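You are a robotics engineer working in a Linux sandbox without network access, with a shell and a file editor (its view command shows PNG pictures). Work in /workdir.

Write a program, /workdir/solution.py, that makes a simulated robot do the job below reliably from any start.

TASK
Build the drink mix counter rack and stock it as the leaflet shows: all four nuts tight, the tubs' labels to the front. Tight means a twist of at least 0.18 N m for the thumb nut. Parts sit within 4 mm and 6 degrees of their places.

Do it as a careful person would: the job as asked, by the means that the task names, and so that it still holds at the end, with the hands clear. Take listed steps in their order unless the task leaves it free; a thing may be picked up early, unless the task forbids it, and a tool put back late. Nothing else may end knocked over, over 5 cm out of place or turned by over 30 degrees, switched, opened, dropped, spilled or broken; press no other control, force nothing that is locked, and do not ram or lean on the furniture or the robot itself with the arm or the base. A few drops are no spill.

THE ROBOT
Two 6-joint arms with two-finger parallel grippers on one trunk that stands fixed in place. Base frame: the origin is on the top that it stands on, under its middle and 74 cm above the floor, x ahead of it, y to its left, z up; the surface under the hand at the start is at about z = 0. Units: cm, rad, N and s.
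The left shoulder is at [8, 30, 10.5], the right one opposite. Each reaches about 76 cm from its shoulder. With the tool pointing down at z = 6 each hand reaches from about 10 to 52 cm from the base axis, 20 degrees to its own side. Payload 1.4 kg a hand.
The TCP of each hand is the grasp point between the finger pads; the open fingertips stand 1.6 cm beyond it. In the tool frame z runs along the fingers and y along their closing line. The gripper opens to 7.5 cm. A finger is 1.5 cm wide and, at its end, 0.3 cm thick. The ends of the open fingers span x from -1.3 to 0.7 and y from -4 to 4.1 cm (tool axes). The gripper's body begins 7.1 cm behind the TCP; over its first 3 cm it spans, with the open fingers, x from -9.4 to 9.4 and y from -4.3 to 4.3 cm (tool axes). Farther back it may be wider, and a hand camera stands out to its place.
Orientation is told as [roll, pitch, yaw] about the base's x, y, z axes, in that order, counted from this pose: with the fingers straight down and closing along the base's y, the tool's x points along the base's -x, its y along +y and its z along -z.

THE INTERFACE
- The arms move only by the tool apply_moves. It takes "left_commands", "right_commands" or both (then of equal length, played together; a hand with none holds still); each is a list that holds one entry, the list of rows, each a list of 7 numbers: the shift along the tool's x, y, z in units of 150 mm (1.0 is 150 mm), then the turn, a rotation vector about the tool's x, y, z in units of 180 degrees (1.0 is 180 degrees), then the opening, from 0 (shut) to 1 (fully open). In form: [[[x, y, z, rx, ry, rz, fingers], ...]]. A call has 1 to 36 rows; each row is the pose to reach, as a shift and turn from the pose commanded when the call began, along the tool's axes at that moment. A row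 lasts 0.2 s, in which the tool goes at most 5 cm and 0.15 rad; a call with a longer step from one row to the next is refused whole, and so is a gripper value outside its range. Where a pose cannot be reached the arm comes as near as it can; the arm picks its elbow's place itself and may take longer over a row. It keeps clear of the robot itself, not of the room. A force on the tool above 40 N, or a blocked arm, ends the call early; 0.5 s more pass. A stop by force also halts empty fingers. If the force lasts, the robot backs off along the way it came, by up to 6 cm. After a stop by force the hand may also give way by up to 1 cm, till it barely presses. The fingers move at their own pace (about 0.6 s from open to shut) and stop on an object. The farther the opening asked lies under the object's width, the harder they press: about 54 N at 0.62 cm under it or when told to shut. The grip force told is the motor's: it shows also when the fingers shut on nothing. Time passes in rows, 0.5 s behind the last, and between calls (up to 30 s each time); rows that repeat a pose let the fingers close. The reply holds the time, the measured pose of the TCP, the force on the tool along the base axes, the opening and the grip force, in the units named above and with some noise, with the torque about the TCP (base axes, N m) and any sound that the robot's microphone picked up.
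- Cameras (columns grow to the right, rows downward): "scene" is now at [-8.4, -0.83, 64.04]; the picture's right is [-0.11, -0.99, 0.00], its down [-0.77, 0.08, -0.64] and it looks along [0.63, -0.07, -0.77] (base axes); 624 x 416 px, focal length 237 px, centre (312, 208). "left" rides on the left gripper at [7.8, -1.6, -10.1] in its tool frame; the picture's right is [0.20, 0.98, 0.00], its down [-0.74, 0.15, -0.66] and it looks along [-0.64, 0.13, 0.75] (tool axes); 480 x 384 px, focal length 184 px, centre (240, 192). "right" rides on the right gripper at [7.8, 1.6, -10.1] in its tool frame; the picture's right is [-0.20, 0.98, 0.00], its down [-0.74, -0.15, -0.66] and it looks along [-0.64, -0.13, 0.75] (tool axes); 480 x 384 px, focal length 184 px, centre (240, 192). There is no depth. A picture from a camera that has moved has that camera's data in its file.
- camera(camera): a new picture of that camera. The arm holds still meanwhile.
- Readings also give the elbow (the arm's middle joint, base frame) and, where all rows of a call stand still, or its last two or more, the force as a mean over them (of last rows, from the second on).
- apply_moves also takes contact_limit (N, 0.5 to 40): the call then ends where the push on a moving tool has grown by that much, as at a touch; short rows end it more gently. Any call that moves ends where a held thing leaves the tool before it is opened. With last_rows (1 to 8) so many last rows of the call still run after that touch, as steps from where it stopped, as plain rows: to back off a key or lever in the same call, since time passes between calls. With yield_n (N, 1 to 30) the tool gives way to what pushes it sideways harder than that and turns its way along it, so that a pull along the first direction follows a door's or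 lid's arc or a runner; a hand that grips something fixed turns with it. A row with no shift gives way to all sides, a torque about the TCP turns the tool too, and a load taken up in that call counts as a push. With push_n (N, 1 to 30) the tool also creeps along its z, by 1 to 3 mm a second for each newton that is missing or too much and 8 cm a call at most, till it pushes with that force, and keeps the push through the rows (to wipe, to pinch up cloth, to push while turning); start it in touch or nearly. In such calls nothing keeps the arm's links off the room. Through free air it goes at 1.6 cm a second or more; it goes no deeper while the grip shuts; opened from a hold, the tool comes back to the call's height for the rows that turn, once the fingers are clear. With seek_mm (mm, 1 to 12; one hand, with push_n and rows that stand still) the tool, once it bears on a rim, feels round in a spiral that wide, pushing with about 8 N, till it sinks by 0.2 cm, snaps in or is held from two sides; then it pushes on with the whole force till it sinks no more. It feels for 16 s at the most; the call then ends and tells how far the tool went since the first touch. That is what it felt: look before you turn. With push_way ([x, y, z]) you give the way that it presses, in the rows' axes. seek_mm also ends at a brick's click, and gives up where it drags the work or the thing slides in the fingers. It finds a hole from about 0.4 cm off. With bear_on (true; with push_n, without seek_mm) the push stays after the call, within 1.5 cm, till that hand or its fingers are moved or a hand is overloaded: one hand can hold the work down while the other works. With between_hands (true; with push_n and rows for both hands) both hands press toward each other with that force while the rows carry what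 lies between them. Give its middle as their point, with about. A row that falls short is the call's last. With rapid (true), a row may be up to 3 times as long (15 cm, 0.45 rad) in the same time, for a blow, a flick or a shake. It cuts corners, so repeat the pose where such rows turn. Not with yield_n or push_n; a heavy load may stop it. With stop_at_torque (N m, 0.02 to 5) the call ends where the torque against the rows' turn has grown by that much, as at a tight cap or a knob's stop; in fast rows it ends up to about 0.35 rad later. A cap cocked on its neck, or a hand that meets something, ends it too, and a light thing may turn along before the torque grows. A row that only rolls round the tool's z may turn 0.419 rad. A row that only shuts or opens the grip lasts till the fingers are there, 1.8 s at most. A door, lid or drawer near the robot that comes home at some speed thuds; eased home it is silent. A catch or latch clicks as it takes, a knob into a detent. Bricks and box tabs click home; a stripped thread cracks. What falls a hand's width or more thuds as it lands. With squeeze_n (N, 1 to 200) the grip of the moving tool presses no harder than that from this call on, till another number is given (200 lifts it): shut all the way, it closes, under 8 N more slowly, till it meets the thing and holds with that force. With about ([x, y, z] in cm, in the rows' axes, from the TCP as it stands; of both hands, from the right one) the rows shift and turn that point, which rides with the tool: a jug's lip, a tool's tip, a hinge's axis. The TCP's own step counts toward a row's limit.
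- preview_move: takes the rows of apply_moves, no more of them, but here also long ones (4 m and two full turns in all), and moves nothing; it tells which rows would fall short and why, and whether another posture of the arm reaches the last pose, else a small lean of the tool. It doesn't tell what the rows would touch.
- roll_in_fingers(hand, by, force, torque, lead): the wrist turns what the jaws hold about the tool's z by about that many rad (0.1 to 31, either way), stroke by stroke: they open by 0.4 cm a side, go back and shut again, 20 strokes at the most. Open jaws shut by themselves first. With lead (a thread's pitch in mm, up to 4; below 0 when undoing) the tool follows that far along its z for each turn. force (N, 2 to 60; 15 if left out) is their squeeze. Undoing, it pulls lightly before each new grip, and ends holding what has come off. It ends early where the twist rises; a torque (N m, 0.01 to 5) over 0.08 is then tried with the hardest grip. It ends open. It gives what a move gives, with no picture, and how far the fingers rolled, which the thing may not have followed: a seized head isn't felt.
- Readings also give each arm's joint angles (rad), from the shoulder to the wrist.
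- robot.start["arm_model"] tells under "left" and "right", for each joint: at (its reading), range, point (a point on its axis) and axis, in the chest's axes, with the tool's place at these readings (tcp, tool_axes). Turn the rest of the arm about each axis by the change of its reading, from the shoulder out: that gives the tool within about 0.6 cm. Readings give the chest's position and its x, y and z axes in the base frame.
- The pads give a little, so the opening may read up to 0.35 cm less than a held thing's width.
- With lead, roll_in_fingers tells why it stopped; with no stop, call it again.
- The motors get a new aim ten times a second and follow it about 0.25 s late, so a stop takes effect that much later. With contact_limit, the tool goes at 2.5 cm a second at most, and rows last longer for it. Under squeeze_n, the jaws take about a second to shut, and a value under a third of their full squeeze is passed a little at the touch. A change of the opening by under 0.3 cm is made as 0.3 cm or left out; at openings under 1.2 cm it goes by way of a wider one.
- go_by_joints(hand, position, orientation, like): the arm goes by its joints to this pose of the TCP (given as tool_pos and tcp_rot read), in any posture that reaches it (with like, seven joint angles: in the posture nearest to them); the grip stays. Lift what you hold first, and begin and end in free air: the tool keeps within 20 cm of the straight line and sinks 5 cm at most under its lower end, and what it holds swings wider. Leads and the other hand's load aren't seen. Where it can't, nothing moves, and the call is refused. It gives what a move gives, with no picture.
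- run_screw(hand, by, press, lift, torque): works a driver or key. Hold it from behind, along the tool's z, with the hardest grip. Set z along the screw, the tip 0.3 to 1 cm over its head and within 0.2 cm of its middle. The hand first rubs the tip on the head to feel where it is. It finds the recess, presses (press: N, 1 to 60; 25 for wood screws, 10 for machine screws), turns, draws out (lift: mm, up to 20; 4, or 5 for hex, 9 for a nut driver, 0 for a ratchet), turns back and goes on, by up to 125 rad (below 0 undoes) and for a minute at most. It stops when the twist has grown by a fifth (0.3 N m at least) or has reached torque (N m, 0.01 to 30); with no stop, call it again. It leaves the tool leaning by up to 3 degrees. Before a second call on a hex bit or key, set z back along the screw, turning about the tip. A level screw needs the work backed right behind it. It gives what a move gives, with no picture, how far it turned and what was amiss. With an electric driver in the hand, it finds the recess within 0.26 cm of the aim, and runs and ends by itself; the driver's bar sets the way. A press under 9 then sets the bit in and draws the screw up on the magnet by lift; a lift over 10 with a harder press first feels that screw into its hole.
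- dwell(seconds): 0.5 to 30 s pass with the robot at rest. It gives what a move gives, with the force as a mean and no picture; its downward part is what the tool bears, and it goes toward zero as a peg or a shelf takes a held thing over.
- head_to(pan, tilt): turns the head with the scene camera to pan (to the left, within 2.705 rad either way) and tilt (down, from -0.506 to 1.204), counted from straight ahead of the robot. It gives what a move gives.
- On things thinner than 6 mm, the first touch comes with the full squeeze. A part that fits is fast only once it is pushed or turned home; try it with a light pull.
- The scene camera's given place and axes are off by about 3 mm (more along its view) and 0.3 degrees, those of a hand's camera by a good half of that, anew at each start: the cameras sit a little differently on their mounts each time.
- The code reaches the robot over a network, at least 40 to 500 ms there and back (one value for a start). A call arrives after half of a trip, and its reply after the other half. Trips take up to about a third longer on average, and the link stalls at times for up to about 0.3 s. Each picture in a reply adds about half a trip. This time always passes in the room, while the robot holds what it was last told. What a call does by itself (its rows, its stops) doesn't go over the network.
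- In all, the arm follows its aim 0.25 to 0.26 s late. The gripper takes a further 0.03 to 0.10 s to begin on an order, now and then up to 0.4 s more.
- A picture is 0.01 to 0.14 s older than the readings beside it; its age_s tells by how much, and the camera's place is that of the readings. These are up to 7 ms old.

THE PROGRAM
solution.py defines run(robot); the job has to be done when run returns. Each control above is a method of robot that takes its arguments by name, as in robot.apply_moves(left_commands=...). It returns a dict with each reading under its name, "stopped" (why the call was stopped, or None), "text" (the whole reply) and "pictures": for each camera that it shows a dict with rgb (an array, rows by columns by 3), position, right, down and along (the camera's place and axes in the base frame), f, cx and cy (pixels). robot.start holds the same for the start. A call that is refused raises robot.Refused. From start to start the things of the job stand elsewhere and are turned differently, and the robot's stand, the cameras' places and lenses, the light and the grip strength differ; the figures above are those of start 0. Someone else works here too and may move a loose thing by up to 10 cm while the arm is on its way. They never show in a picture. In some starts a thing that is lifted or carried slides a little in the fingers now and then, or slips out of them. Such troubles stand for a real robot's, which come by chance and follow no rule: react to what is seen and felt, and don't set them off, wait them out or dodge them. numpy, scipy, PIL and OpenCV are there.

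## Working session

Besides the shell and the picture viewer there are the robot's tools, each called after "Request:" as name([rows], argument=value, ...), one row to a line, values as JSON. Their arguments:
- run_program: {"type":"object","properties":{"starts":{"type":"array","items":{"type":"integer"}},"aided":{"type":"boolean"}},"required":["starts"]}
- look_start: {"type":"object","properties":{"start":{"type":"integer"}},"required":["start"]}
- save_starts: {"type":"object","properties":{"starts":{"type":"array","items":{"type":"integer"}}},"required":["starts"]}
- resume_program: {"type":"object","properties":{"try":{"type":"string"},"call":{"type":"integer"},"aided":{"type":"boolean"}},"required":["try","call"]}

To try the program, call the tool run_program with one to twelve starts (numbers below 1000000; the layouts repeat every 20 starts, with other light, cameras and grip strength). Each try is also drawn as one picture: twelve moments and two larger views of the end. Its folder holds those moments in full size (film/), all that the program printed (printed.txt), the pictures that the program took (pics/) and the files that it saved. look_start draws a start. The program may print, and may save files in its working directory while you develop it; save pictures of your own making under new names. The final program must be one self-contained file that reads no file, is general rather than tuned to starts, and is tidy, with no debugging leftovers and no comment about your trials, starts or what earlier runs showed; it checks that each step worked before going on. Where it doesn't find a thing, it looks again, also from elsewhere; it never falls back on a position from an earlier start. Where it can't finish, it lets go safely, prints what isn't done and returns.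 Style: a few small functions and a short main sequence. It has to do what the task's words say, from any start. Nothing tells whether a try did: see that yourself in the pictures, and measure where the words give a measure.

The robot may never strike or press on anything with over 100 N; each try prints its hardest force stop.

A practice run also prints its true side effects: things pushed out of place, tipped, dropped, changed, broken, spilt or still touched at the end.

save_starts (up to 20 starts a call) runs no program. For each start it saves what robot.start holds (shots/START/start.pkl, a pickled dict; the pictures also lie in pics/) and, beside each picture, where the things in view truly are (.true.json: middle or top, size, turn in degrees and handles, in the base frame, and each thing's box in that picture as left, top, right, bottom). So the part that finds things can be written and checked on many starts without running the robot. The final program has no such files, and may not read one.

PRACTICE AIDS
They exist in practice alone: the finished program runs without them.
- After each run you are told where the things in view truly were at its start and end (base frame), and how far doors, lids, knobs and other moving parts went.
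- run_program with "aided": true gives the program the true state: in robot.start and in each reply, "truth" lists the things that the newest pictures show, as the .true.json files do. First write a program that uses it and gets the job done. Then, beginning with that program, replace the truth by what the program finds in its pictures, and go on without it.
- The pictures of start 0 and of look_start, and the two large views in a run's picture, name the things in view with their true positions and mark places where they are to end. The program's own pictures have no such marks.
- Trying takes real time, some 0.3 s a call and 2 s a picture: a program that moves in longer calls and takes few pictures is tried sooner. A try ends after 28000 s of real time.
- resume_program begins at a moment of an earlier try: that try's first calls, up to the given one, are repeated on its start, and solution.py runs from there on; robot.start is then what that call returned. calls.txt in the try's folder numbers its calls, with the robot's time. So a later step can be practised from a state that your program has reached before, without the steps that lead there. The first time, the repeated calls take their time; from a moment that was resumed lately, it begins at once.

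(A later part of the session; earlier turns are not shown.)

```bash
cd /workdir && cat src/d_world.py
```

```text
# ---------------------------------------------------------------- the scene

ON_TABLE = spread((0.5, 0.5, 0.03), (0.1, 0.1, 2))
TUMBLED = spread(0.6, 9)
SLIDING = spread((0.6, 0.05, 1.0), (1.2, 7, 1.2))
JOINT_LEVERS = np.array([35, 35, 25, 18, 18, 8])
POLE = Shape(rounds=[(0.5, 0, 4.8, 0, 2.5), (0, 0, 2.5, 0, 65)])
ARM_PLATE = Shape([[(-3.7, 3.7), (-10.2, 10.2), (0, 0.6)]], rounds=[(0, 0, 5.5, 0, 9)])
LEAFLET = Shape([[(0, 15), (-24, 26), (0, 35)]], spacing=20)
RIGHT_OF_US = Shape([[(12, 70), (-40, 0), (0, 7)], [(52, 70), (-40, 0), (0, 32)]], spacing=20)
LEFT_OF_US = Shape([[(-5, 60), (3, 40), (0, 13)], [(30, 60), (5, 40), (0, 32)]], spacing=20)


class World:
    """The robot, the parts that have been found, and what else stands in the way."""

    def __init__(self, robot):
        self.robot, self.belief = robot, Belief()
        self.head = Head(self.belief)
        self.arms = self.left, self.right = [Arm(robot, self.belief, side) for side in ("left", "right")]
        self.things, self.right_end, self.left_end, self.surveyed, self.troubles = [], -60, 58, False, 0
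        self.fixtures = {"pole": (POLE, np.eye(4))} | {arm.side: (ARM_PLATE, shift(*arm.pivots[0, :2])) for arm in self.arms}

    def add(self, kind, local, sigma=ON_TABLE, parent=None, flavour=None):
        self.things.append(Thing(self.belief, kind, local, sigma, parent, flavour))
        return self.things[-1]

    def all(self, kind, flavour=None):
        return [t for t in self.things if t.kind == kind and flavour in (None, t.flavour)]

    def the(self, kind):
        return self.all(kind)[0]

    def at(self, kind, T):
        """The part of this kind that is at about that pose's place, if any."""
        return next((t for t in self.all(kind) if not t.lost and norm(t.place() - T[:3, 3]) < 2), None)

    def loose(self, kind, flavour=None):
        return [t for t in self.all(kind, flavour) if not t.placed]

    def other(self, arm):
        return self.left if arm is self.right else self.right

    def solids(self, without=()):
        return [(t.shape, t.pose()) for t in self.things if t not in without and not t.lost]

    def view(self, owner):
        return owner.view(self.robot.camera(camera=owner.side)["pictures"][owner.side])

    def balls_in(self, view):
        return np.concatenate([arm.balls(arm.q, arm.gap)[0, :LIMBS - 4 if arm is view.owner else None]
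                               for arm in self.arms])

    def sight(self, view):
        """A function that makes a thing's Sighting in this view."""
        balls = self.balls_in(view)
        return lambda thing: Sighting(view, thing, self.solids(), balls)

    def study(self, view, wanted=()):
        """Fits first the things that are well known, then each of the others, and those that have shifted."""
        sight, things = self.sight(view), [t for t in self.things if not t.lost]
        sure = [t for t in things if t not in wanted and t.doubt() < 0.45] or things
        seen = fit(self.belief, sight, sure)
        for thing in [*wanted, *[t for t in things if t not in wanted]]:
            if thing not in sure:
                seen |= fit(self.belief, sight, [thing])
            if thing in seen and isinstance(thing.parent, Arm):
                seen |= self.second_guess(sight, seen[thing], SLIDING, 0.08)
            elif thing in seen and not seen[thing].fits and (thing in wanted or seen[thing].plain()):
                seen |= self.second_guess(sight, seen[thing], thing.play, 0.2)
        for thing, sighting in seen.items():
            thing.confirmed |= sighting.quality > 0.7 and sighting.plain()
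            if thing.kind == "tub" and sighting.fits:
                read_label(self, view, thing)
        return seen

    def second_guess(self, sight, sighting, sigma, better):
        """Takes it that the part has shifted by about sigma, if it then fits the picture that much better."""
        thing, cov = sighting.thing, self.belief.cov.copy()
        if sighting.quality + better < 0.97:
            thing.loosen(sigma)
            again = fit(self.belief, sight, [thing], max(0.65, sighting.quality + better))
            if again and again[thing].fits:
                return again
        self.belief.cov = cov
        return {}

    def load(self, arm):
        return [t for t in self.things if t.rides_on(arm) and not t.lost]

    def gaps(self, balls, without=(), cap=8.0):
        """For each row of balls, its least distance from the parts and fixtures, up to the cap."""
        solids, flat = [*self.solids(without), *self.fixtures.values()], balls.reshape(-1, 4)
        least = np.full(len(flat), cap)
        apart = cdist([carry(T, shape.centre) for shape, T in solids], flat[:, :3]) - flat[:, 3]
        for (shape, T), distances in zip(solids, apart):
            near = np.flatnonzero(distances < cap + shape.radius)
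            if len(near):
                least[near] = np.minimum(least[near], shape.distance(carry(inv(T), flat[near, :3])) - flat[near, 3])
        return least.reshape(balls.shape[:2]).min(1)

    def clearance(self, arm, Q, gap=None, without=(), bare=False, cap=8.0):
        """For each row of angles, how near the arm comes to anything; if bare, without its load and the other arm."""
        load, other = self.load(arm), self.other(arm)
        whole = arm.balls(Q, arm.gap if gap is None else gap)
        balls, T, least = whole[:, 3:], arm.poses(Q), arm.own_gaps(np.atleast_2d(Q), whole)
        if load and not bare:
            points = np.concatenate([carry(t.mean, t.shape.points) for t in load])
            points = np.pad(points @ T[:, :3, :3].transpose(0, 2, 1) + T[:, None, :3, 3], ((0, 0), (0, 0), (0, 1)))
            balls, least = np.concatenate([balls, points], 1), np.minimum(least, ball_gaps(points, whole[:, :7]))
        if not bare:
            others = other.balls(other.q, other.gap)
            others = np.concatenate([others[:, :LIMBS], others[:, LIMBS::2]], 1)
            least = np.minimum(least, ball_gaps(np.concatenate([balls[:, :LIMBS], balls[:, LIMBS::3]], 1), others) - 1.5)
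        least = np.minimum(least, (balls[..., 2] - balls[..., 3]).min(1) + 0.1)
        return np.minimum(least, self.gaps(balls, [*without, *load], cap))

    def route(self, arm, goal, margin):
        """The corners of a way to these motor angles, round everything that is in the way."""
        def clearance(Q):
            return np.minimum(self.clearance(arm, Q, cap=margin), 60 * arm.room(Q) + margin)

        def samples():
            scatter = RANDOM.normal((0, -0.1, 0, -0.05, 0, 0), (0.35, 0.35, 0.35, 0.4, 0.3, 0.6), (3000, 6))
            nodes = between_rows(arm.q, goal, RANDOM.random(3000)) + scatter * RANDOM.uniform(0.3, 1.5, (3000, 1))
            nodes = np.concatenate([arm.raised(arm.q), arm.raised(goal), nodes])
            T = arm.nominal(nodes)
            return nodes[(arm.room(nodes) > 0.02) & (T[:, 2, 3] < 48) & (T[:, 2, 2] < 0)]

        return WayFinder(arm.q, goal, JOINT_LEVERS, clearance, margin).find(samples)

    def go(self, arm, goals, margin=2.8):
        """Goes to the first of these sets of motor angles to which there is a way. Tells if there was one."""
        for _ in range(3):
            corners = next((way for goal in goals if (way := self.route(arm, goal, margin)) is not None), None)
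            if corners is None:
                return False
            stopped = arm.travel(corners[1:], 3 if self.load(arm) else 3.8)
            if stopped != OUT_OF_REACH:
                break
        if stopped:
            raise Trouble(f"the {arm.side} arm was stopped on its way: {stopped}")
        return True

    def park(self, arm):
        """Swings the arm aside; if the other one shuts it in, that one first."""
        if not arm.is_parked() and not self.go(arm, arm.solve(arm.parked())[0], 3):
            if not [self.go(each, each.solve(each.parked())[0], 2) for each in (self.other(arm), arm)][1]:
                raise Trouble(f"the {arm.side} arm finds no way aside")

    def work_with(self, arm):
        self.park(self.other(arm))
        return arm

    def fence(self, right, left):
        """Takes it that the neighbours' things begin at these values of y."""
        self.fixtures |= {"right of us": (RIGHT_OF_US, shift(y=right)), "left of us": (LEFT_OF_US, shift(y=left))}


def between_rows(start, end, parts):
    return start + np.outer(parts, end - start)


class WayFinder:
    """Grows a tree of straight ways from either end till the two meet, asking for less room the longer it takes."""
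    STEP, BATCH, ROUNDS = 1.5, 30, 36

    def __init__(self, start, goal, weights, clearance, margin):
        self.ends, self.weights, self.clearance, self.margin = np.array([start, goal]), weights, clearance, margin
        self.at_ends = np.minimum(clearance(self.ends), margin) - 0.1

    def lengths(self, some, others):
        return cdist(some * self.weights, others * self.weights) + 1e-6

    def safety(self, points):
        """1 where the margin is kept, or as much of it as a near end allows; less where it is not."""
        gaps = self.clearance(points)
        gained = (gaps[:, None] - self.at_ends) / (0.12 * self.lengths(points, self.ends))
        return np.minimum(1, np.maximum(gaps / self.margin, gained.max(1)))

    def safety_along(self, a, b):
        return self.safety(np.linspace(a, b, int(norm((b - a) * self.weights) / self.STEP) + 3)[1:])

    def grow(self, tree, targets, least, steps):
        """Lengthens the ways of the tree that end nearest to the targets, toward them. Returns the new ways."""
        stems = [tree[k] for k in self.lengths(targets, np.array([way[-1] for way in tree])).argmin(1)]
        points, going = np.array([way[-1] for way in stems]), np.arange(len(targets))
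        for _ in range(steps):
            rest = targets[going] - points[going]
            length = norm(rest * self.weights, axis=1) + 1e-9
            ahead = points[going] + rest * np.minimum(1, self.STEP / length)[:, None]
            safe = self.safety(ahead) >= least
            points[going[safe]] = ahead[safe]
            going = going[safe & (length > self.STEP)]
            if not len(going):
                break
        ways = [[*stem, point] if (point != stem[-1]).any() else stem for stem, point in zip(stems, points)]
        tree += ways
        return ways

    def shorten(self, way, least):
        """Leaves out corners where that makes the way shorter and no less safe."""
        way = np.array(way)
        costs = self.lengths(way, way) + 6
        for a, b in itertools.combinations(range(len(way)), 2):
            safety = self.safety_along(way[a], way[b])
            costs[a, b] = costs[b, a] = costs[a, b] + 15 * (1 - safety).sum() + 500 * (safety.min() < 0.9 * least)
        previous, kept = dijkstra(costs, indices=len(way) - 1, return_predecessors=True)[1], [0]
        while kept[-1] != len(way) - 1:
            kept.append(previous[kept[-1]])
        return way[kept]

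    def find(self, samples):
        """The corners of a way, or None. samples() gives the points that the trees grow toward."""
        if self.safety_along(*self.ends).min() == 1:
            return self.ends
        trees, samples = [[[end]] for end in self.ends], samples()
        for k, side in itertools.product(range(self.ROUNDS), (0, 1)):
            least = max(0.3, 1 - k / 24)
            targets = samples.take(range(k * self.BATCH, (k + 1) * self.BATCH), 0, mode="wrap")
            grown = self.grow(trees[side], targets, least, 14)
            met = self.grow(trees[1 - side], np.array([way[-1] for way in grown]), least, 200)
            ways = [a + b[-2::-1] for a, b in zip(grown, met) if np.allclose(a[-1], b[-1])]
            if ways:
                way = min(ways, key=lambda way: norm(np.diff(way, axis=0) * self.weights, axis=1).sum())
                return self.shorten(way[::1 - 2 * side], least)
        return None
```

```bash
cd /workdir && cat src/f_handle.py
```

```text
# ---------------------------------------------------------------- looking

def viewpoints(world, arm, point, distance, margin, count):
    """Free motor angles from which the hand's camera has that point in the open half of its picture, and its places."""
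    T = np.array([pointing((0, 0, 0), arm.bearing(point) + yaw, pitch, roll) for yaw, pitch, roll
                  in RANDOM.uniform((-80, -5, -20), (80, 85, 20), (count, 3)) * DEG])
    rays = arm.lens.rays(RANDOM.uniform((170, 70), (310, 140), (count, 2)))
    rays *= distance * RANDOM.uniform(0.85, 1.2, (count, 1)) / norm(rays, axis=1, keepdims=True)
    T[:, :3, 3] = point - (T[:, :3, :3] @ carry(arm.true_mount(), rays)[..., None])[..., 0]
    Q, room = arm.solve(T)
    good = room > 0.08
    if good.any():
        good[good] = world.clearance(arm, Q[good], cap=margin) >= margin
    return Q[good], (T[good] @ arm.true_mount())[:, :3, 3]


def go_and_see(world, arm, points, distance=20, margin=2.5, facing=(0, 0, 0)):
    """Takes the hand's camera, if it can, to where these points show, best from the side that `facing` points to."""
    middle, other = points.mean(0), world.other(arm)
    for farther, share, count, laziness in ((1, 1, 500, 0.04), (1.4, 1, 800, 0.2), (1.2, 0.6, 2000, 0.04),
                                            (1.9, 0.6, 2000, 0.5)):
        Q, eyes = (part[:60] for part in viewpoints(world, arm, middle, distance * farther, margin * share, count))
        if len(Q):
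            balls = other.balls(other.q, other.gap)[0]
            merit = np.array([1 - hidden(eye, points, world.solids(), balls).mean() for eye in eyes])
            merit += np.minimum(arm.room(Q), 0.3) / 2 - laziness * norm(Q - arm.q, axis=1)
            merit += 0.5 * (eyes - middle) @ facing / norm(eyes - middle, axis=1)
            if world.go(arm, Q[np.argsort(-merit)[:3]], min(margin, 4)):
                return
    log("TROUBLE no viewpoint")


def top_of(thing):
    return carry(thing.pose(), thing.shape.points[:: 1 + len(thing.shape.points) // 40] + [0, 0, 0.1])


def shows(world, arm, wanted):
    """Takes a picture; true if the part is in it. Loose parts that fit it badly are sought near their places."""
    view = world.view(arm)
    seen = world.study(view, [wanted])
    for thing in [t for t in world.things if t.parent is None and not t.lost]:
        sighting = seen.get(thing)
        quality, plain = (sighting.quality, sighting.plain() and sighting.count > 35) if sighting else (0, False)
        absent = wanted.rides_on(thing) and not any(t in seen and seen[t].fits for t in (thing, wanted))
        if absent or plain and quality < (0.75 if thing.kind == "shelf" else 0.4):
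            anyhow = not upright(thing.pose()) or thing.place()[2] > 0.3
            if search(world, view, thing, 13, max(FITS, quality + 0.12), anyhow) and wanted.rides_on(thing):
                seen = world.study(view, [wanted])
    return wanted in seen and seen[wanted].fits


def nearer_arm(world, place):
    return min(world.arms, key=lambda arm: norm(arm.pivots[0, :2] - place[:2]))


def search_near(world, place, things, within=np.inf, anyhow=False, distance=30):
    """Searches for these parts with a hand's camera over that place. Returns those not found."""
    arm = world.work_with(nearer_arm(world, place))
    go_and_see(world, arm, place * [1, 1, 0] + ring(distance / 5, 1.5), distance)
    view = world.view(arm)
    world.study(view)
    return [thing for thing in things if not search(world, view, thing, within, anyhow=anyhow)]


def sweep(world, things, anyhow=False):
    """Searches the whole table for these parts with the hands' cameras. Returns those not found."""
    for place in grid((16, 42), (20, 38, 0, -20, -40), [0]):
        if things and world.right_end < place[1] < world.left_end:
            things = search_near(world, place, things, anyhow=anyhow)
    return things


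def vacant_slots(world, thing):
    """Where a frame or the sign can stand, as (parent, pose in it): in the holder, then in the rack."""
    in_rack = {"frame": [channel(1), channel(-1)], "sign": [shift(0, CHANNEL_Y + SLOT_Y, PLATE + SLOT_BOTTOM - NOTCH)]}
    slots = [(world.the("holder"), local) for kind, local in IN_HOLDER if kind == thing.kind]
    slots += [(world.the("base"), local) for local in in_rack.get(thing.kind, [])]
    return [(parent, local) for parent, local in slots if not world.at(thing.kind, parent.pose() @ local)]


def stands_in_slot(world, thing):
    """Looks whether a lost frame or sign stands in a slot near its last place, even askew."""
    last = thing.pose()
    for parent, local in vacant_slots(world, thing):
        if norm(carry(parent.pose(), local[:3, 3]) - last[:3, 3]) < 8:
            thing.put(parent, local, ASKEW[thing.kind])
            thing.missing = False
            arm = world.work_with(nearer_arm(world, thing.place()))
            go_and_see(world, arm, top_of(thing), 24, 4, thing.pose()[:3, int(thing.kind == "sign")] * -0.5)
            if shows(world, arm, thing):
                return True
            thing.put(None, last, TUMBLED)
            thing.missing = True
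    return False


def find_again(world, thing):
    """Looks for a part that is not where it was: near by, then from the head, then everywhere."""
    thing = thing.parent if thing.parent is world.the("holder") else thing
    thing.attach(None)
    thing.missing, thing.placed, anyhow = True, False, thing.kind not in ("base", "holder")
    if not stands_in_slot(world, thing) and search_near(world, thing.place(), [thing], 16, anyhow):
        world.park(nearer_arm(world, thing.place()))
        if survey(world, [thing], anyhow) and sweep(world, [thing], anyhow):
            raise Trouble(f"a {thing} is not to be found")
    if thing.shape.round:
        search_near(world, thing.place(), [thing], 3.5, anyhow, 17)


def look_at(world, thing, facing=(-0.9, 0, 0.5)):
    """Looks at a loose part from near by, and searches for it if it is not there."""
    arm = world.work_with(nearer_arm(world, thing.place()))
    go_and_see(world, arm, top_of(thing), 17 + thing.shape.radius / 2, 3, np.array(facing))
    if not shows(world, arm, thing):
        find_again(world, thing)


def calibrate(world, arm):
    """Looks at the parts from several sides, till the arm's model agrees with the pictures."""
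    world.work_with(arm)
    targets = sorted((t for t in world.things if not t.parent and not t.lost),
                     key=lambda t: norm(t.place()[:2] - arm.pivots[0, :2]))
    base, good = world.the("base"), 0
    for k, target in enumerate([base, base, *targets[:8:2], base, *targets[1:8:2], base]):
        distance, margin = (36, 7) if good < 1 else (27, 5) if good < 3 else (20, 3)
        go_and_see(world, arm, top_of(target), distance, margin, np.array([0, arm.sign * (-1) ** k * 0.6, 0]))
        view = world.view(arm)
        seen = world.study(view)
        good += sum(s.count for s in seen.values() if s.fits) > 150
        if base in seen and seen[base].fits and Colours(world, view).front_shows(base) < -0.15:
            base.put(None, base.pose() @ turn(z=np.pi), ON_TABLE)
            world.study(view)
        if good >= 7:
            return
    if good < 4:
        raise Trouble(f"the {arm.side} hand's camera does not make out the parts")


# ---------------------------------------------------------------- taking and setting down

class Grip(NamedTuple):
    """A part's least and greatest width between the fingers, their opening round it, and their squeeze."""
    least: float
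    most: float
    opening: float
    squeeze: float = 200


GRIPS = {"base": Grip(2.14, 2.14, 3.9), "frame": Grip(1.2, 1.8, 2.8), "shelf": Grip(5.6, 5.6, 7.1),
         "sign": Grip(0.4, 0.4, 2.4), "nut": Grip(2.54, 2.54, 3.75), "tub": Grip(4.26, 4.26, 5.45, 25)}
BACK, ABOVE, RELEASE = 6.0, 2.5, 0.7
IN_HAND = spread((0.2, 0.08, 0.2), (1.2, 3, 1.2))
HAND_CORNERS = np.array([(0, 0, TIP, 1), (-10, 0, -6.3, 1), (9, 0, -10, 1), (0, 0, -30, 1)])
ALL_ROUND = np.arange(0, 360, 15)
AWKWARD, REGRASP = 3.2, 1.0


def touching(point, depth, *degrees):
    """A tool pose with this yaw, pitch and roll, whose fingertips reach that far past the point."""
    return pointing(point, *np.radians(degrees)) @ shift(z=depth - TIP)


def unzip(pairs):
    return tuple(map(np.array, zip(*pairs)))


@functools.cache
def grasps(kind):
    """Tool poses in the part's frame, each with a cost. The steep ones are for parts that have fallen over."""
    pairs = itertools.product
    if kind == "base":
        return [(touching((x, y, 2.05), 0.7, yaw, pitch), pitch / 60)
                for x, y, yaw, pitch in pairs((-SPAN, SPAN), (-6.5, 0, 7), (-90, 90), (0, 15, 30))]
    if kind == "frame":
        return ([(touching((0, 0.2, 8.6), 1.6, 90, pitch), abs(pitch - 30) / 60) for pitch in range(10, 55, 5)]
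                + [(touching((0, 0.22, 5.6), 0.1, yaw, pitch), 2)
                   for yaw, pitch in pairs((0, 180), (-90, -70, -55, -50, 62, 68, 75, 90))])
    if kind == "shelf":
        return [(touching((side * x, 0, 1.1), 0.8, 90 + side * 90, pitch), pitch / 60 + (x < 3) * (2 - x / 4))
                for side, x, pitch in pairs((-1, 1), (3, 0, -4), range(0, 40, 5)) if x > 0 or pitch < 20]
    if kind == "sign":
        return [(touching((side * x, 0, 6.2), 1.2, 90 + side * 90, pitch), abs(x - 2) / 15 + pitch / 100)
                for side, x, pitch in pairs((-1, 1), range(-4, 9, 2), range(20, 55, 5)) if x > 0 or pitch < 40]
    if kind == "nut":
        return ([(touching((0, 0, 1.1), 0.75 if abs(pitch) < 125 else 0.05, yaw, pitch), min(1.5, abs(pitch) / 40))
                 for yaw, pitch in pairs(ALL_ROUND, range(-170, 181, 10))]
                + [(touching((0, 0, 1.1), 0.55, *angles), 1.8) for angles in pairs(ALL_ROUND, (-30, -20), (-10, 10))])
    return [(touching((0, 0, 5.4), 1.2, yaw, pitch), abs(pitch) / 100 + (not 0 <= pitch <= 50))
            for yaw, pitch in pairs(ALL_ROUND, range(-60, 71, 10))]


def tool_efforts(world, arm, thing, tools, opening):
    """What it costs the arm to go to these tool poses, and to lift or draw back from them: 0 to 2, or inf."""
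    costs, chosen = np.full(len(tools), np.inf), np.flatnonzero(arm.solve(tools)[1] > 0.01)
    if len(chosen):
        tools = tools[chosen]
        Q, room = arm.solve(np.stack([tools, shift(z=ABOVE) @ tools, tools @ shift(z=-ABOVE)], 1))
        clear = world.clearance(arm, Q, opening, [thing], bare=True, cap=1.0)
        room, clear = room.reshape(-1, 3).min(1), clear.reshape(-1, 3).min(1)
        costs[chosen] = np.where((room > 0.01) & (clear > 0), 2 - np.minimum(room / 0.25, 1) - clear, np.inf)
    return costs


def efforts(world, arm, thing, poses, holds, taking=True):
    """For each pose of the part and each hold, the arm's cost of taking or leaving it there."""
    poses, holds, grip = np.array(poses), np.array(holds), GRIPS[thing.kind]
    heights = np.einsum("ni,mij->nmj", poses[:, 2], holds)
    n, m = np.nonzero((abs(heights[..., 1]) < 0.25) & ((heights @ HAND_CORNERS.T).min(2) > 0))
    tools, costs = poses[n] @ holds[m], np.full(heights.shape[:2], np.inf)
    if len(tools):
        keys = np.round(tools.reshape(-1, 16) @ np.sqrt(np.arange(16) + np.pi), 7)
        _, distinct, which = np.unique(keys, return_index=True, return_inverse=True)
        opening = grip.opening if taking else grip.most + RELEASE
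        costs[n, m] = np.concatenate([tool_efforts(world, arm, thing, tools[some], opening)
                                      for some in np.array_split(distinct, len(distinct) // 500 + 1)])[which]
    return costs


def taking_costs(world, thing, poses):
    """For each pose of the part, the least cost of taking it."""
    holds, costs = unzip(grasps(thing.kind))
    return np.min([costs + efforts(world, arm, thing, poses, holds) for arm in world.arms], axis=(0, 2))


class Plan(NamedTuple):
    cost: float
    thing: Thing
    arm: Arm = None
    grasp: np.ndarray = None
    goal: np.ndarray = None


def cheapest(plans):
    return min(plans, key=lambda plan: plan.cost)


def best_plan(world, thing, goals):
    """The cheapest plan for moving the part to one of the goals, which are (pose, cost). After troubles it varies."""
    plans, held = [Plan(np.inf, thing)], isinstance(thing.parent, Arm)
    holds, costs = unzip([(inv(thing.mean), 0)] if held else grasps(thing.kind))
    costs = costs + RANDOM.exponential(0.3 * world.troubles, len(costs))
    for arm in [] if not goals else [thing.parent] if held else world.arms:
        taking = costs if held else costs + efforts(world, arm, thing, [thing.pose()], holds)[0]
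        usable, (poses, goal_costs) = np.isfinite(taking), unzip(goals)
        if usable.any():
            totals = taking[usable] + efforts(world, arm, thing, poses, holds[usable], False) + goal_costs[:, None]
            for k in np.argsort(totals.min(0))[:15]:
                grasp, goal = holds[usable][k], totals[:, k].argmin()
                if held or totals[goal, k] == np.inf or arm.is_let(thing.pose() @ grasp, GRIPS[thing.kind].opening):
                    plans.append(Plan(totals[goal, k], thing, arm, grasp, poses[goal]))
                    break
    return cheapest(plans)


def lying_poses(thing):
    """The ways in which the part may be laid down at the origin: as usual, or if it has fallen over, anyhow."""
    T = thing.pose()
    spin = np.arctan2(-T[2, 0], -T[2, 1]) if thing.shape.round and abs(T[2, 2]) < 0.95 else 0
    return [turn(z=yaw * DEG) @ resting(thing.shape, rest) @ turn(z=spin) for yaw in ALL_ROUND
            for rest in RESTS[thing.kind] if upright(rest) or not upright(T)]


def free_spots(world, thing, users, avoid=()):
    """Poses on the table, with costs, at a few places within easy reach of each of these arms."""
    def costs_at(places, lyings):
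        poses = np.array([shift(*place) for place in places])[:, None] @ lyings
        points = carry_each(poses.reshape(-1, 4, 4), thing.shape.points[::3])
        room = world.gaps(np.pad(points, ((0, 0), (0, 0), (0, 1))), [thing], 6.0)
        if len(avoid):
            room = np.minimum(room, KDTree(avoid[:, :2]).query(points[..., :2])[0].min(1) - 1)
        crowding = np.where(room > 0.9, (6 - room) * 0.4 + 2 * (room < 1.5), np.inf).reshape(len(places), -1)
        return poses, crowding + norm(places - thing.place(), axis=1)[:, None] / 60

    lyings, spots = np.array(lying_poses(thing)), []
    table = grid(np.arange(8, 44, 2.0), np.arange(world.right_end + 4, world.left_end - 4, 2.0), [0])
    for user in users if len(lyings) else ():
        places = table[abs(norm(table[:, :2] - user.pivots[0, :2], axis=1) - 30) < 10]
        costs = costs_at(places, lyings[:1] if thing.shape.round else lyings[:12])[1].min(1)
        for _ in range(6):
            best = places[[costs.argmin()]]
            spots += [spot for spot in zip(*(part[0] for part in costs_at(best, lyings))) if spot[1] < np.inf]
            costs[norm(places - best, axis=1) < 7] += 10
    return spots


def stages(world, thing, goals):
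    """Poses on the table, each with the cost of getting the part on from there to a goal, by further regrasps too."""
    spots = free_spots(world, thing, world.arms)
    if not spots:
        return []
    (poses, costs), (ends, end_costs), (holds, hold_costs) = map(unzip, (spots, goals, grasps(thing.kind)))
    there = np.array([efforts(world, arm, thing, poses, holds) for arm in world.arms])
    onward = np.array([(efforts(world, arm, thing, ends, holds, False) + end_costs[:, None]).min(0) for arm in world.arms])
    for _ in range(4):
        values = costs + REGRASP + (there + (onward + hold_costs)[:, None]).min((0, 2))
        onward = np.minimum(onward, (there + values[:, None]).min(1))
    return [stage for stage in zip(poses, values) if stage[1] < np.inf]


def reach(world, arm, *tools):
    """Goes to the first of these tool poses that is free and within reach."""
    Q, room = arm.solve(np.array(tools))
    if room.max() < 0:
        raise Trouble(f"the {arm.side} hand cannot reach there")
    merit = np.minimum(room, 0.02) * 200 + world.clearance(arm, Q, cap=0.5)
    if not world.go(arm, [Q[k] for k in np.argsort(-merit, kind="stable") if room[k] >= 0]):
        raise Trouble(f"the {arm.side} arm finds no free way")


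def holds_it(arm, thing):
    return GRIPS[thing.kind].least - 0.45 < arm.gap < GRIPS[thing.kind].most + 0.3


def close_in(world, arm, thing, grasp):
    """Grips the part, after looking whether it is still there."""
    arm.grip(GRIPS[thing.kind].opening)
    planned = thing.pose() @ grasp
    reach(world, arm, *[planned @ shift(z=-back) for back in (BACK, 4, ABOVE)])
    if thing.kind == "nut" and not thing.parent:
        search(world, world.view(arm), thing, 2, anyhow=True)
    if not shows(world, arm, thing):
        find_again(world, thing)
        raise Trouble(f"a {thing} was not at its place")
    if norm((thing.pose() @ grasp - planned)[:3] * [10, 10, 10, 1]) > 2.5:
        raise Trouble(f"a {thing} has been moved")
    arm.slide(thing.pose() @ grasp @ shift(z=-ABOVE))
    if not shows(world, arm, thing) or arm.miss(thing.pose() @ grasp @ shift(z=-ABOVE)) > 1.2:
        raise Trouble(f"a {thing} has been moved")
    arm.settle(thing.pose() @ grasp @ shift(z=-ABOVE), 0.3)
    arm.advance(thing.pose() @ grasp)
    if arm.miss(thing.pose() @ grasp) < 1.2:
        arm.settle(thing.pose() @ grasp, 0.2)
    if arm.miss(thing.pose() @ grasp) > 0.6:
        raise Trouble(f"the fingers do not get round a {thing}")
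    arm.grip(0, GRIPS[thing.kind].squeeze)
    if not holds_it(arm, thing):
        raise Trouble(f"the fingers missed a {thing}")


def take(world, plan):
    cost, thing, arm, grasp, _ = plan
    if cost == np.inf:
        raise Trouble(f"neither hand can take a {thing} to its place")
    if thing.parent is not world.work_with(arm):
        close_in(world, arm, thing, grasp)
        thing.clasp(arm, grasp, IN_HAND)
        thing.placed, thing.clues = False, thing.clues * 0.5
        arm.slide(shift(z=ABOVE) @ arm.pose(), 0.7)
    check_load(world, arm, thing)


def let_go(world, arm, thing, parent, play):
    """Leaves the part with its new parent, and draws the hand back."""
    arm.grip(max(GRIPS[thing.kind].least, arm.gap) + RELEASE)
    thing.attach(parent)
    thing.play = play
    back_off(world, arm)


def back_off(world, arm):
    """Draws the empty hand back by the freest of a few straight ways."""
    here = arm.pose()
    ends = [end for way in (4.5, 3, 1.5) for end in (here @ shift(z=-way), shift(z=way) @ here,
                                                     arm.lifted(here @ shift(z=-way / 2), way / 2, 0.035 * way))]
    Q, room = arm.solve([between(here, end, part) for end in ends for part in (0.3, 0.6, 1)], arm.q)
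    merits = np.minimum(world.clearance(arm, Q), [0.2, 0.5, 1] * len(ends)) + 100 * np.minimum(room, 0)
    arm.slide(ends[np.argmax(merits.reshape(-1, 3).sum(1) - 0.02 * np.arange(len(ends)))], 0.8)


def check_load(world, arm, thing):
    """Feels whether the part is still in the fingers and looks how it lies there. Tells if it showed."""
    if not holds_it(arm, thing):
        raise Trouble(f"a {thing} slipped out of the fingers")
    other = world.other(arm)
    thing.loosen(thing.play * 0.3)
    return any([shows(world, eye, thing) for eye in ([arm] if other.is_parked() else [other, arm])])


def carry_over(world, arm, thing, goal, height):
    """Carries the held part to a little over that height above the goal, which is a function giving its pose."""
    reach(world, arm, *[shift(z=height + more) @ goal() @ inv(thing.mean) for more in (2.5, 1.2, 0.3)])
    check_load(world, arm, thing)


def move_on_table(world, plan):
    _, thing, arm, _, goal = plan
    take(world, plan)
    carry_over(world, arm, thing, lambda: goal, 0.5)
    arm.slide(shift(z=0.8) @ goal @ inv(thing.mean))
    arm.advance(shift(z=-0.1) @ goal @ inv(thing.mean))
    let_go(world, arm, thing, None, ON_TABLE)
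    if upright(goal):
        thing.loosen(spread(0.1, 1))
        thing.pin(planar(*thing.place()[:2], yaw_of(thing.pose())), spread((99, 99, 0.03), (0.1, 0.1, 999)))
    if not upright(goal) or not shows(world, arm, thing):
        find_again(world, thing)


def make_room(world, thing):
    """For a part that no hand can get at: dares to go nearer to the neighbours' things, and after that sets aside
    the loose part next to it."""
    y, points = thing.place()[1], carry(thing.pose(), thing.shape.points)
    world.fence(min(world.right_end, y - 8), max(world.left_end, y + 6))
    others = [t for t in world.things if t is not thing and not t.parent and t.kind in ("nut", "tub", "shelf")]
    for other in sorted(others, key=lambda t: cdist([t.place()], points).min())[:3 * (world.troubles > 0)]:
        around = np.concatenate([points + offset for offset in ring(7, 0)])
        plan = best_plan(world, other, free_spots(world, other, world.arms, around))
        if plan.cost < np.inf and cdist([other.place()], points).min() < 14:
            return move_on_table(world, plan)


def pick(world, things, goals):
    """Takes one of these parts so that it can be set at one of the goals. If need be it is first laid down
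    elsewhere or otherwise turned."""
    things = [t for t in things if isinstance(t.parent, Arm) or norm(t.place() - goals[0][0][:3, 3]) < 3.5] or things
    plan = cheapest(best_plan(world, thing, goals) for thing in things)
    for _ in range(5):
        if plan.cost < AWKWARD:
            break
        staging = cheapest(best_plan(world, thing, stages(world, thing, goals)) for thing in things)
        log("   plan", round(plan.cost, 2), "staging", round(staging.cost, 2), staging.arm and (staging.arm.side, staging.goal[:3, 3], round(lean_of(staging.goal) / DEG)))
        if staging.cost >= plan.cost:
            break
        move_on_table(world, staging)
        things = [staging.thing]
        plan = best_plan(world, staging.thing, goals)
    log("   plan", round(plan.cost, 2), plan.arm and (plan.arm.side, round(lean_of(plan.grasp @ DOWN) / DEG)))
    if plan.cost == np.inf and not isinstance(plan.thing.parent, Arm):
        make_room(world, plan.thing)
    take(world, plan)
    return plan
```

```bash
cd /workdir && cat src/b_belief.py
```

```text
# ---------------------------------------------------------------- what is known, and how well

class Belief:
    """The filter's covariance. Each member keeps its own mean, and has `slots`, `mean` and `nudge`."""

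    def __init__(self):
        self.cov = np.zeros((0, 0))
        self.members = []

    def join(self, member, sigma):
        first = len(self.cov)
        self.cov = np.pad(self.cov, (0, len(sigma)))
        self.members.append(member)
        slots = np.arange(first, len(self.cov))
        self.loosen(slots, sigma)
        return slots

    def loosen(self, slots, sigma, keep=1.0):
        self.cov[slots] *= np.reshape(keep, (-1, 1))
        self.cov[:, slots] *= keep
        self.cov[slots, slots] += np.square(sigma)

    def means(self):
        return [member.mean for member in self.members]

    def set_means(self, means, change=None):
        for member, mean in zip(self.members, means):
            member.mean = mean
            if change is not None:
                member.nudge(change[member.slots])

    def measure(self, H, surprise, sigma):
        gain = self.cov @ H.T @ np.linalg.inv(H @ self.cov @ H.T + np.diag(np.square(sigma)))
        self.set_means(self.means(), gain @ surprise)
        self.shrink(gain @ H @ self.cov)

    def shrink(self, amount):
        self.cov -= (amount + amount.T) / 2


class Thing:
    """A part, whose pose is kept in its parent's frame: the table's (None), a hand's or another part's."""

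    def __init__(self, belief, kind, local, play, parent=None, flavour=None):
        self.belief, self.kind, self.flavour, self.parent = belief, kind, flavour, parent
        self.shape, self.mean, self.play = SHAPES[kind], local, play
        self.slots = belief.join(self, play)
        self.placed, self.missing, self.confirmed, self.clues, self.seat = False, True, False, 0.0, None

    def __str__(self):
        return f"{self.flavour} {self.kind}" if self.flavour else self.kind

    @property
    def lost(self):
        return self.missing or isinstance(self.parent, Thing) and self.parent.lost

    def nudge(self, change):
        if change.any():
            self.mean = self.mean @ from_twist(change)

    def pose(self):
        return self.parent.pose() @ self.mean if self.parent else self.mean

    def place(self):
        return self.pose()[:3, 3]

    def jacobian(self):
        J = self.parent.jacobian() if self.parent else np.zeros((6, len(self.belief.cov)))
        J[:, self.slots] += adjoint(self.pose())
        return J

    def relative_jacobian(self, other):
        """How this part's twist against another member, in its own axes, hangs on the filter's state."""
        return adjoint(inv(self.pose())) @ (self.jacobian() - (other.jacobian() if other else 0))

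    def doubt(self):
        """How unsure its place in its parent is, in cm."""
        variances = np.diag(self.belief.cov)[self.slots]
        return np.sqrt(variances[:3].sum() + variances[3:].sum() * self.shape.radius ** 2 * (not self.shape.round))

    def rides_on(self, other):
        return self is other or isinstance(self.parent, Thing) and self.parent.rides_on(other) or self.parent is other

    def attach(self, parent):
        change = np.eye(len(self.belief.cov))
        change[self.slots] = self.relative_jacobian(parent)
        self.belief.cov = change @ self.belief.cov @ change.T
        self.mean = inv(parent.pose()) @ self.pose() if parent else self.pose()
        self.parent = parent

    def clasp(self, arm, grasp, play):
        """The fingers have shut on it, which centres it between them and squares its flat faces."""
        self.attach(arm)
        self.play = play
        self.loosen(play)
        H = np.zeros((6, len(self.belief.cov)))
        H[:, self.slots] = adjoint(inv(grasp))
        rows = [1] if self.shape.round else [1, 3, 5]
        self.belief.measure(H[rows], -to_twist(self.mean @ grasp)[rows], spread(0.05, 0.5)[rows])

    def loosen(self, sigma):
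        """It may have moved: about the fingers' pads if it is held, else about its own origin."""
        root = (adjoint(inv(self.mean)) if isinstance(self.parent, Arm) else np.eye(6)) * sigma
        self.belief.cov[np.ix_(self.slots, self.slots)] += root @ root.T

    def put(self, parent, local, sigma):
        """Forgets where it was."""
        self.parent, self.mean = parent, local
        self.belief.loosen(self.slots, sigma, keep=0.0)

    def pin(self, local, sigma):
        """Tells the filter where it must lie; a sigma may be huge where nothing is known."""
        H = np.zeros((6, len(self.belief.cov)))
        H[:, self.slots] = np.eye(6)
        self.belief.measure(H, to_twist(inv(self.mean) @ local), sigma)

    def rest_on(self, floor):
        """Tells the filter that its lowest edge lies on a floor of that height; a frame may lean on something."""
        points = carry(self.pose(), self.shape.middles)
        lowest = points[points[:, 2].argmin()]
        H = np.r_[0, 0, 1, lowest[1], -lowest[0], 0] @ self.jacobian()
        self.belief.measure(H[None], [floor - lowest[2]], [0.1 if self.shape.round else 1.0])


class Head:
    """The scene camera, a little off its given pose."""
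    side = "scene"

    def __init__(self, belief):
        self.belief, self.mean, self.given = belief, np.zeros(6), np.eye(4)
        self.slots = belief.join(self, spread((0.3, 0.3, 0.5), 0.3))

    def nudge(self, change):
        self.mean = self.mean + change

    def view(self, picture):
        self.given = given_pose(picture)
        return View(picture, self)

    def camera_pose(self):
        return self.given @ from_twist(self.mean)

    def camera_jacobian(self):
        J = np.zeros((6, len(self.belief.cov)))
        J[:, self.slots] = adjoint(self.camera_pose())
        return J


# ---------------------------------------------------------------- pictures

FITS = 0.55


def given_pose(picture):
    axes = Rotation.from_matrix(np.array([picture["right"], picture["down"], picture["along"]]).T)
    return pose(axes.as_matrix(), picture["position"])


class Lens:
    def __init__(self, picture):
        self.focal = picture["f"]
        self.centre = np.array([picture["cx"], picture["cy"]]) - 0.5
        self.height, self.width = picture["rgb"].shape[:2]

    def project(self, points):
        return points[..., :2] / np.maximum(points[..., 2:], 0.5) * self.focal + self.centre

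    def rays(self, pixels):
        pixels = np.atleast_2d(pixels)
        return np.c_[(pixels - self.centre) / self.focal, np.ones(len(pixels))]

    def index(self, pixels):
        whole = np.rint(pixels).astype(int)
        return np.clip(whole[..., 1], 0, self.height - 1), np.clip(whole[..., 0], 0, self.width - 1)

    def open_part(self, hulls=()):
        """A mask of the picture without its border and without the hulls (points in the camera's frame)."""
        mask = np.zeros((self.height, self.width), np.uint8)
        for hull in hulls:
            cv2.fillConvexPoly(mask, cv2.convexHull(np.rint(self.project(hull)).astype(np.int32)), 1)
        mask = cv2.dilate(mask, np.ones((7, 7)))
        mask[:3] = mask[-3:] = mask[:, :3] = mask[:, -3:] = 1
        return mask == 0


class View(Lens):
    """A picture, ready for looking up edges."""
    BINS = 12

    def __init__(self, picture, owner, hulls=()):
        super().__init__(picture)
        self.owner, self.free, self.rgb = owner, self.open_part(hulls), picture["rgb"]
        self.smooth = cv2.GaussianBlur(self.rgb.astype(np.float32), (0, 0), 0.6)
        gain = 19 / (cv2.GaussianBlur(self.smooth.mean(2), (0, 0), 4)[..., None] + 50)
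        self.slope_x, self.slope_y = cv2.Sobel(self.smooth, -1, 1, 0) * gain, cv2.Sobel(self.smooth, -1, 0, 1) * gain
        self.edge_maps = None

    def edge_distance(self, pixels, tangents):
        """How far each pixel lies from an edge that runs along its tangent."""
        if self.edge_maps is None:
            x, y = self.slope_x, self.slope_y
            xx, xy, yy = (cv2.GaussianBlur((a * b).mean(2), (0, 0), 0.7) for a, b in ((x, x), (x, y), (y, y)))
            angle, size = np.arctan2(2 * xy, xx - yy) / 2, 10 * np.sqrt(np.hypot(xx - yy, 2 * xy))
            edges = cv2.Canny((size * np.cos(angle)).astype(np.int16), (size * np.sin(angle)).astype(np.int16),
                              30, 60, L2gradient=True) > 0
            alike = [edges & self.free & (abs(np.sin(angle - k * np.pi / self.BINS)) < 0.25) for k in range(self.BINS)]
            self.edge_maps = np.array([cv2.distanceTransform(np.uint8(~e), cv2.DIST_L2, 3) for e in alike])
        bins = np.rint(np.arctan2(tangents[..., 0], -tangents[..., 1]) * self.BINS / np.pi).astype(int) % self.BINS
        return self.edge_maps[(bins, *self.index(pixels))]

    def mismatch(self, pixels, tangents, cap):
        """From 0 to 1: how badly each set of edge pieces (the last axis) fits the picture."""
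        cost = np.minimum(self.edge_distance(pixels, tangents) / cap, 1)
        return np.where(self.free[self.index(pixels)], cost, 0.65).mean(-1)

    def nearest_edges(self, pixels, tangents, reach):
        """For each edge piece: its normal, the way along that to an edge of the picture, and a weight."""
        normals = np.c_[-tangents[:, 1], tangents[:, 0]] / norm(tangents, axis=1)[:, None]
        steps = np.arange(-reach - 0.5, reach + 0.6, 0.5)
        probes = (pixels[:, None, None] + steps[:, None, None] * normals[:, None, None]
                  + np.array([[-0.75], [-0.25], [0.25], [0.75]]) * tangents[:, None, None])
        probes = probes.astype(np.float32).reshape(len(pixels), -1, 2)
        slope = sum(cv2.remap(part, probes, None, cv2.INTER_CUBIC) * normals[:, k, None, None]
                    for k, part in enumerate((self.slope_x, self.slope_y)))
        size = np.sqrt((slope.reshape(len(pixels), -1, 4, 3).mean(2) ** 2).mean(2))
        before, at, after = size[:, :-2], size[:, 1:-1], size[:, 2:]
        merit = (at > before) * (at >= after) * (at > 2.5) * at / (at + 12) * np.exp(-1.5 * (steps[1:-1] / reach) ** 2)
        best = np.arange(len(pixels)), merit.argmax(1)
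        found = merit[best] > 0
        bend = np.minimum(before[best] - 2 * at[best] + after[best], -1e-6)
        way = steps[best[1] + 1] + 0.25 * (before[best] - after[best]) / bend
        return normals, way * found, found * at[best] / (at[best] + 8)


def hidden(eye, points, solids, balls):
    """Which points lie behind one of the solids (shape, pose) or balls (x, y, z, radius)."""
    rays = points - eye
    length = norm(rays, axis=1)
    centres = np.r_[balls[:, :3], np.reshape([carry(T, shape.centre) for shape, T in solids], (-1, 3))] - eye
    radii = np.r_[balls[:, 3], [shape.radius for shape, _ in solids]]
    along = np.clip(rays @ centres.T / length[:, None], 0, length[:, None])
    pierced = (centres ** 2).sum(1) - 2 * along * (rays @ centres.T) / length[:, None] + along ** 2 < radii ** 2
    result = pierced[:, :len(balls)].any(1)
    for (shape, T), near in zip(solids, pierced[:, len(balls):].T):
        near = near & ~result
        if near.any():
            result[near] = shape.hides(carry(inv(T), eye), carry(inv(T), points[near]))
    return result


class Sighting:
    """The edge pieces of one part that a view should show."""

    def __init__(self, view, thing, solids, balls):
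        self.view, self.thing = view, thing
        T, eye = thing.pose(), view.owner.camera_pose()[:3, 3]
        self.middles, self.halves = thing.shape.edges(carry(inv(T), eye))
        self.update()
        shown = view.free[view.index(self.pixels)] & (self.points[:, 2] > 3) & (norm(self.tangents, axis=1) > 0.4)
        if shown.any():
            shown[shown] = ~hidden(eye, carry(T, self.middles[shown]), solids, balls)
        self.middles, self.halves, self.count = self.middles[shown], self.halves[shown], shown.sum()
        self.update()
        self.quality, self.fits = 0.0, False

    def update(self):
        """Projects the pieces, and finds how their pixels go with a twist of the part."""
        M = inv(self.view.owner.camera_pose()) @ self.thing.pose()
        self.points = carry(M, self.middles)
        self.pixels = self.view.project(self.points)
        self.tangents = self.view.project(carry(M, self.middles + self.halves)) - self.pixels
        depth = np.maximum(self.points[:, 2], 0.5)[:, None, None]
        by_shift = (M[:2, :3] - self.points[:, :2, None] / depth * M[2, :3]) * self.view.focal / depth
        self.flow = np.concatenate([by_shift, np.cross(self.middles[:, None], by_shift)], axis=2)

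    def by_state(self):
        return adjoint(inv(self.thing.pose())) @ (self.thing.jacobian() - self.view.owner.camera_jacobian())

    def plain(self):
        """Whether enough of the part shows, and near enough, to tell where it has gone."""
        return self.count > 0.3 * len(self.thing.shape.middles) and norm(self.points, axis=1).mean() < 45

    def evidence(self):
        """How much strong edge of the picture the part explains, for its size: about 1 if it is right."""
        self.update()
        _, way, weight = self.view.nearest_edges(self.pixels, self.tangents, 1.5)
        lengths = norm(self.tangents, axis=1) * norm(self.points, axis=1) / self.view.focal
        return (weight * np.exp(-4 * way ** 2) - 0.25) @ lengths / self.thing.shape.radius

    def slop(self):
        """The error that all pieces share, however many there are."""
        cm = 0.005 + 0.25 * norm(self.points, axis=1).mean() / self.view.focal
        return spread(cm, cm / self.thing.shape.radius / DEG)

    def doubt(self):
        """The expected error of the projection, in pixels."""
        H = self.by_state()
        return np.sqrt(np.einsum("nij,jk,nik->n", self.flow, H @ self.thing.belief.cov @ H.T, self.flow).mean())


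def anneal(cost, samples, sigma, cap, rounds=7, crowd=1500):
    """Narrows the samples down to the one of least cost(samples, cap); cap is in pixels and shrinks."""
    for k in range(rounds):
        best = samples[np.argsort(cost(samples, max(2.5, cap * 0.72 ** k)))[:crowd // 40]]
        noise = RANDOM.normal(size=(crowd, len(sigma))) * sigma * 0.35 * 0.66 ** k
        samples = np.r_[best, best[RANDOM.integers(len(best), size=crowd)] + noise]
    return best[0]


def coarse_fit(belief, sightings):
    """The likely change of state that lays the sightings best on the picture's edges."""
    view, H = sightings[0].view, np.vstack([s.by_state() for s in sightings])
    values, vectors = np.linalg.eigh(H @ belief.cov @ H.T)
    useful = values > 1e-10
    root = vectors[:, useful] * np.sqrt(values[useful])
    flow = np.concatenate([s.flow @ root[6 * k:6 * k + 6] for k, s in enumerate(sightings)])
    some = RANDOM.permutation(len(flow))[:160]
    pixels, tangents = (np.concatenate([getattr(s, name) for s in sightings])[some] for name in ("pixels", "tangents"))
    left, sizes, right = np.linalg.svd(flow[some].reshape(-1, root.shape[1]), full_matrices=False)
    modes = (left * sizes)[:, :7].T

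    def cost(z, cap):
        return view.mismatch(pixels + (z @ modes).reshape(len(z), -1, 2), tangents, cap) + 0.003 * (z ** 2).sum(1)

    sigma = np.ones(len(modes))
    z = anneal(cost, RANDOM.normal(size=(5000, len(modes))) * 1.3, sigma, min(14, 2 + sizes[0] / np.sqrt(len(some))))
    return belief.cov @ H.T @ (vectors[:, useful] / np.sqrt(values[useful])) @ right[:7].T @ z


def fit(belief, sight, things, needed=FITS):
    """Updates the filter by the edges of these things, if they show where they may be. `sight` makes a Sighting."""
    before, change = belief.means(), np.zeros(len(belief.cov))
    sightings = [s for s in map(sight, things) if s.count >= 10]
    if sightings and np.mean([s.doubt() for s in sightings]) > 1.3:
        change = coarse_fit(belief, sightings)
    for stage, reach in enumerate((3, 3, 2, 2, 1.5, 1.5)):
        belief.set_means(before, change)
        if stage in (0, 3):
            sightings = [s for s in map(sight, things) if s.count >= 10]
        if not sightings:
            break
        for s in sightings:
            s.update()
        H = np.vstack([s.by_state() for s in sightings])
        slop = np.diag(np.concatenate([s.slop() for s in sightings]) ** 2)
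        prior, so_far = H @ belief.cov @ H.T + slop, H @ change
        edges = [s.view.nearest_edges(s.pixels, s.tangents, reach) for s in sightings]
        step = np.zeros(len(H))
        for _ in range(4):
            information, pull = np.zeros_like(prior), np.zeros(len(H))
            for k, (s, (normals, way, weight)) in enumerate(zip(sightings, edges)):
                own, J = slice(6 * k, 6 * k + 6), np.einsum("ni,nij->nj", normals, s.flow)
                miss = way - J @ step[own]
                s.quality = np.mean((weight > 0) & (abs(miss) < 0.8))
                weight = 1.5 * weight / (1 + (miss / (0.3 * reach)) ** 2) * (stage < 3 or s.quality > 0.9 * needed)
                information[own, own], pull[own] = J.T * weight @ J, J.T * weight @ way
            blend = np.linalg.inv(np.eye(len(H)) + information @ prior)
            force = blend @ (pull + information @ so_far)
            step = prior @ force - so_far
        change = belief.cov @ H.T @ force
    if sum(s.count for s in sightings if s.quality >= needed) > 0.4 * sum(s.count for s in sightings):
        belief.set_means(before, change)
        belief.shrink(belief.cov @ H.T @ blend @ information @ H @ belief.cov)
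        for s in sightings:
            s.fits = s.quality >= needed
    else:
        belief.set_means(before)
    return {s.thing: s for s in sightings}
```

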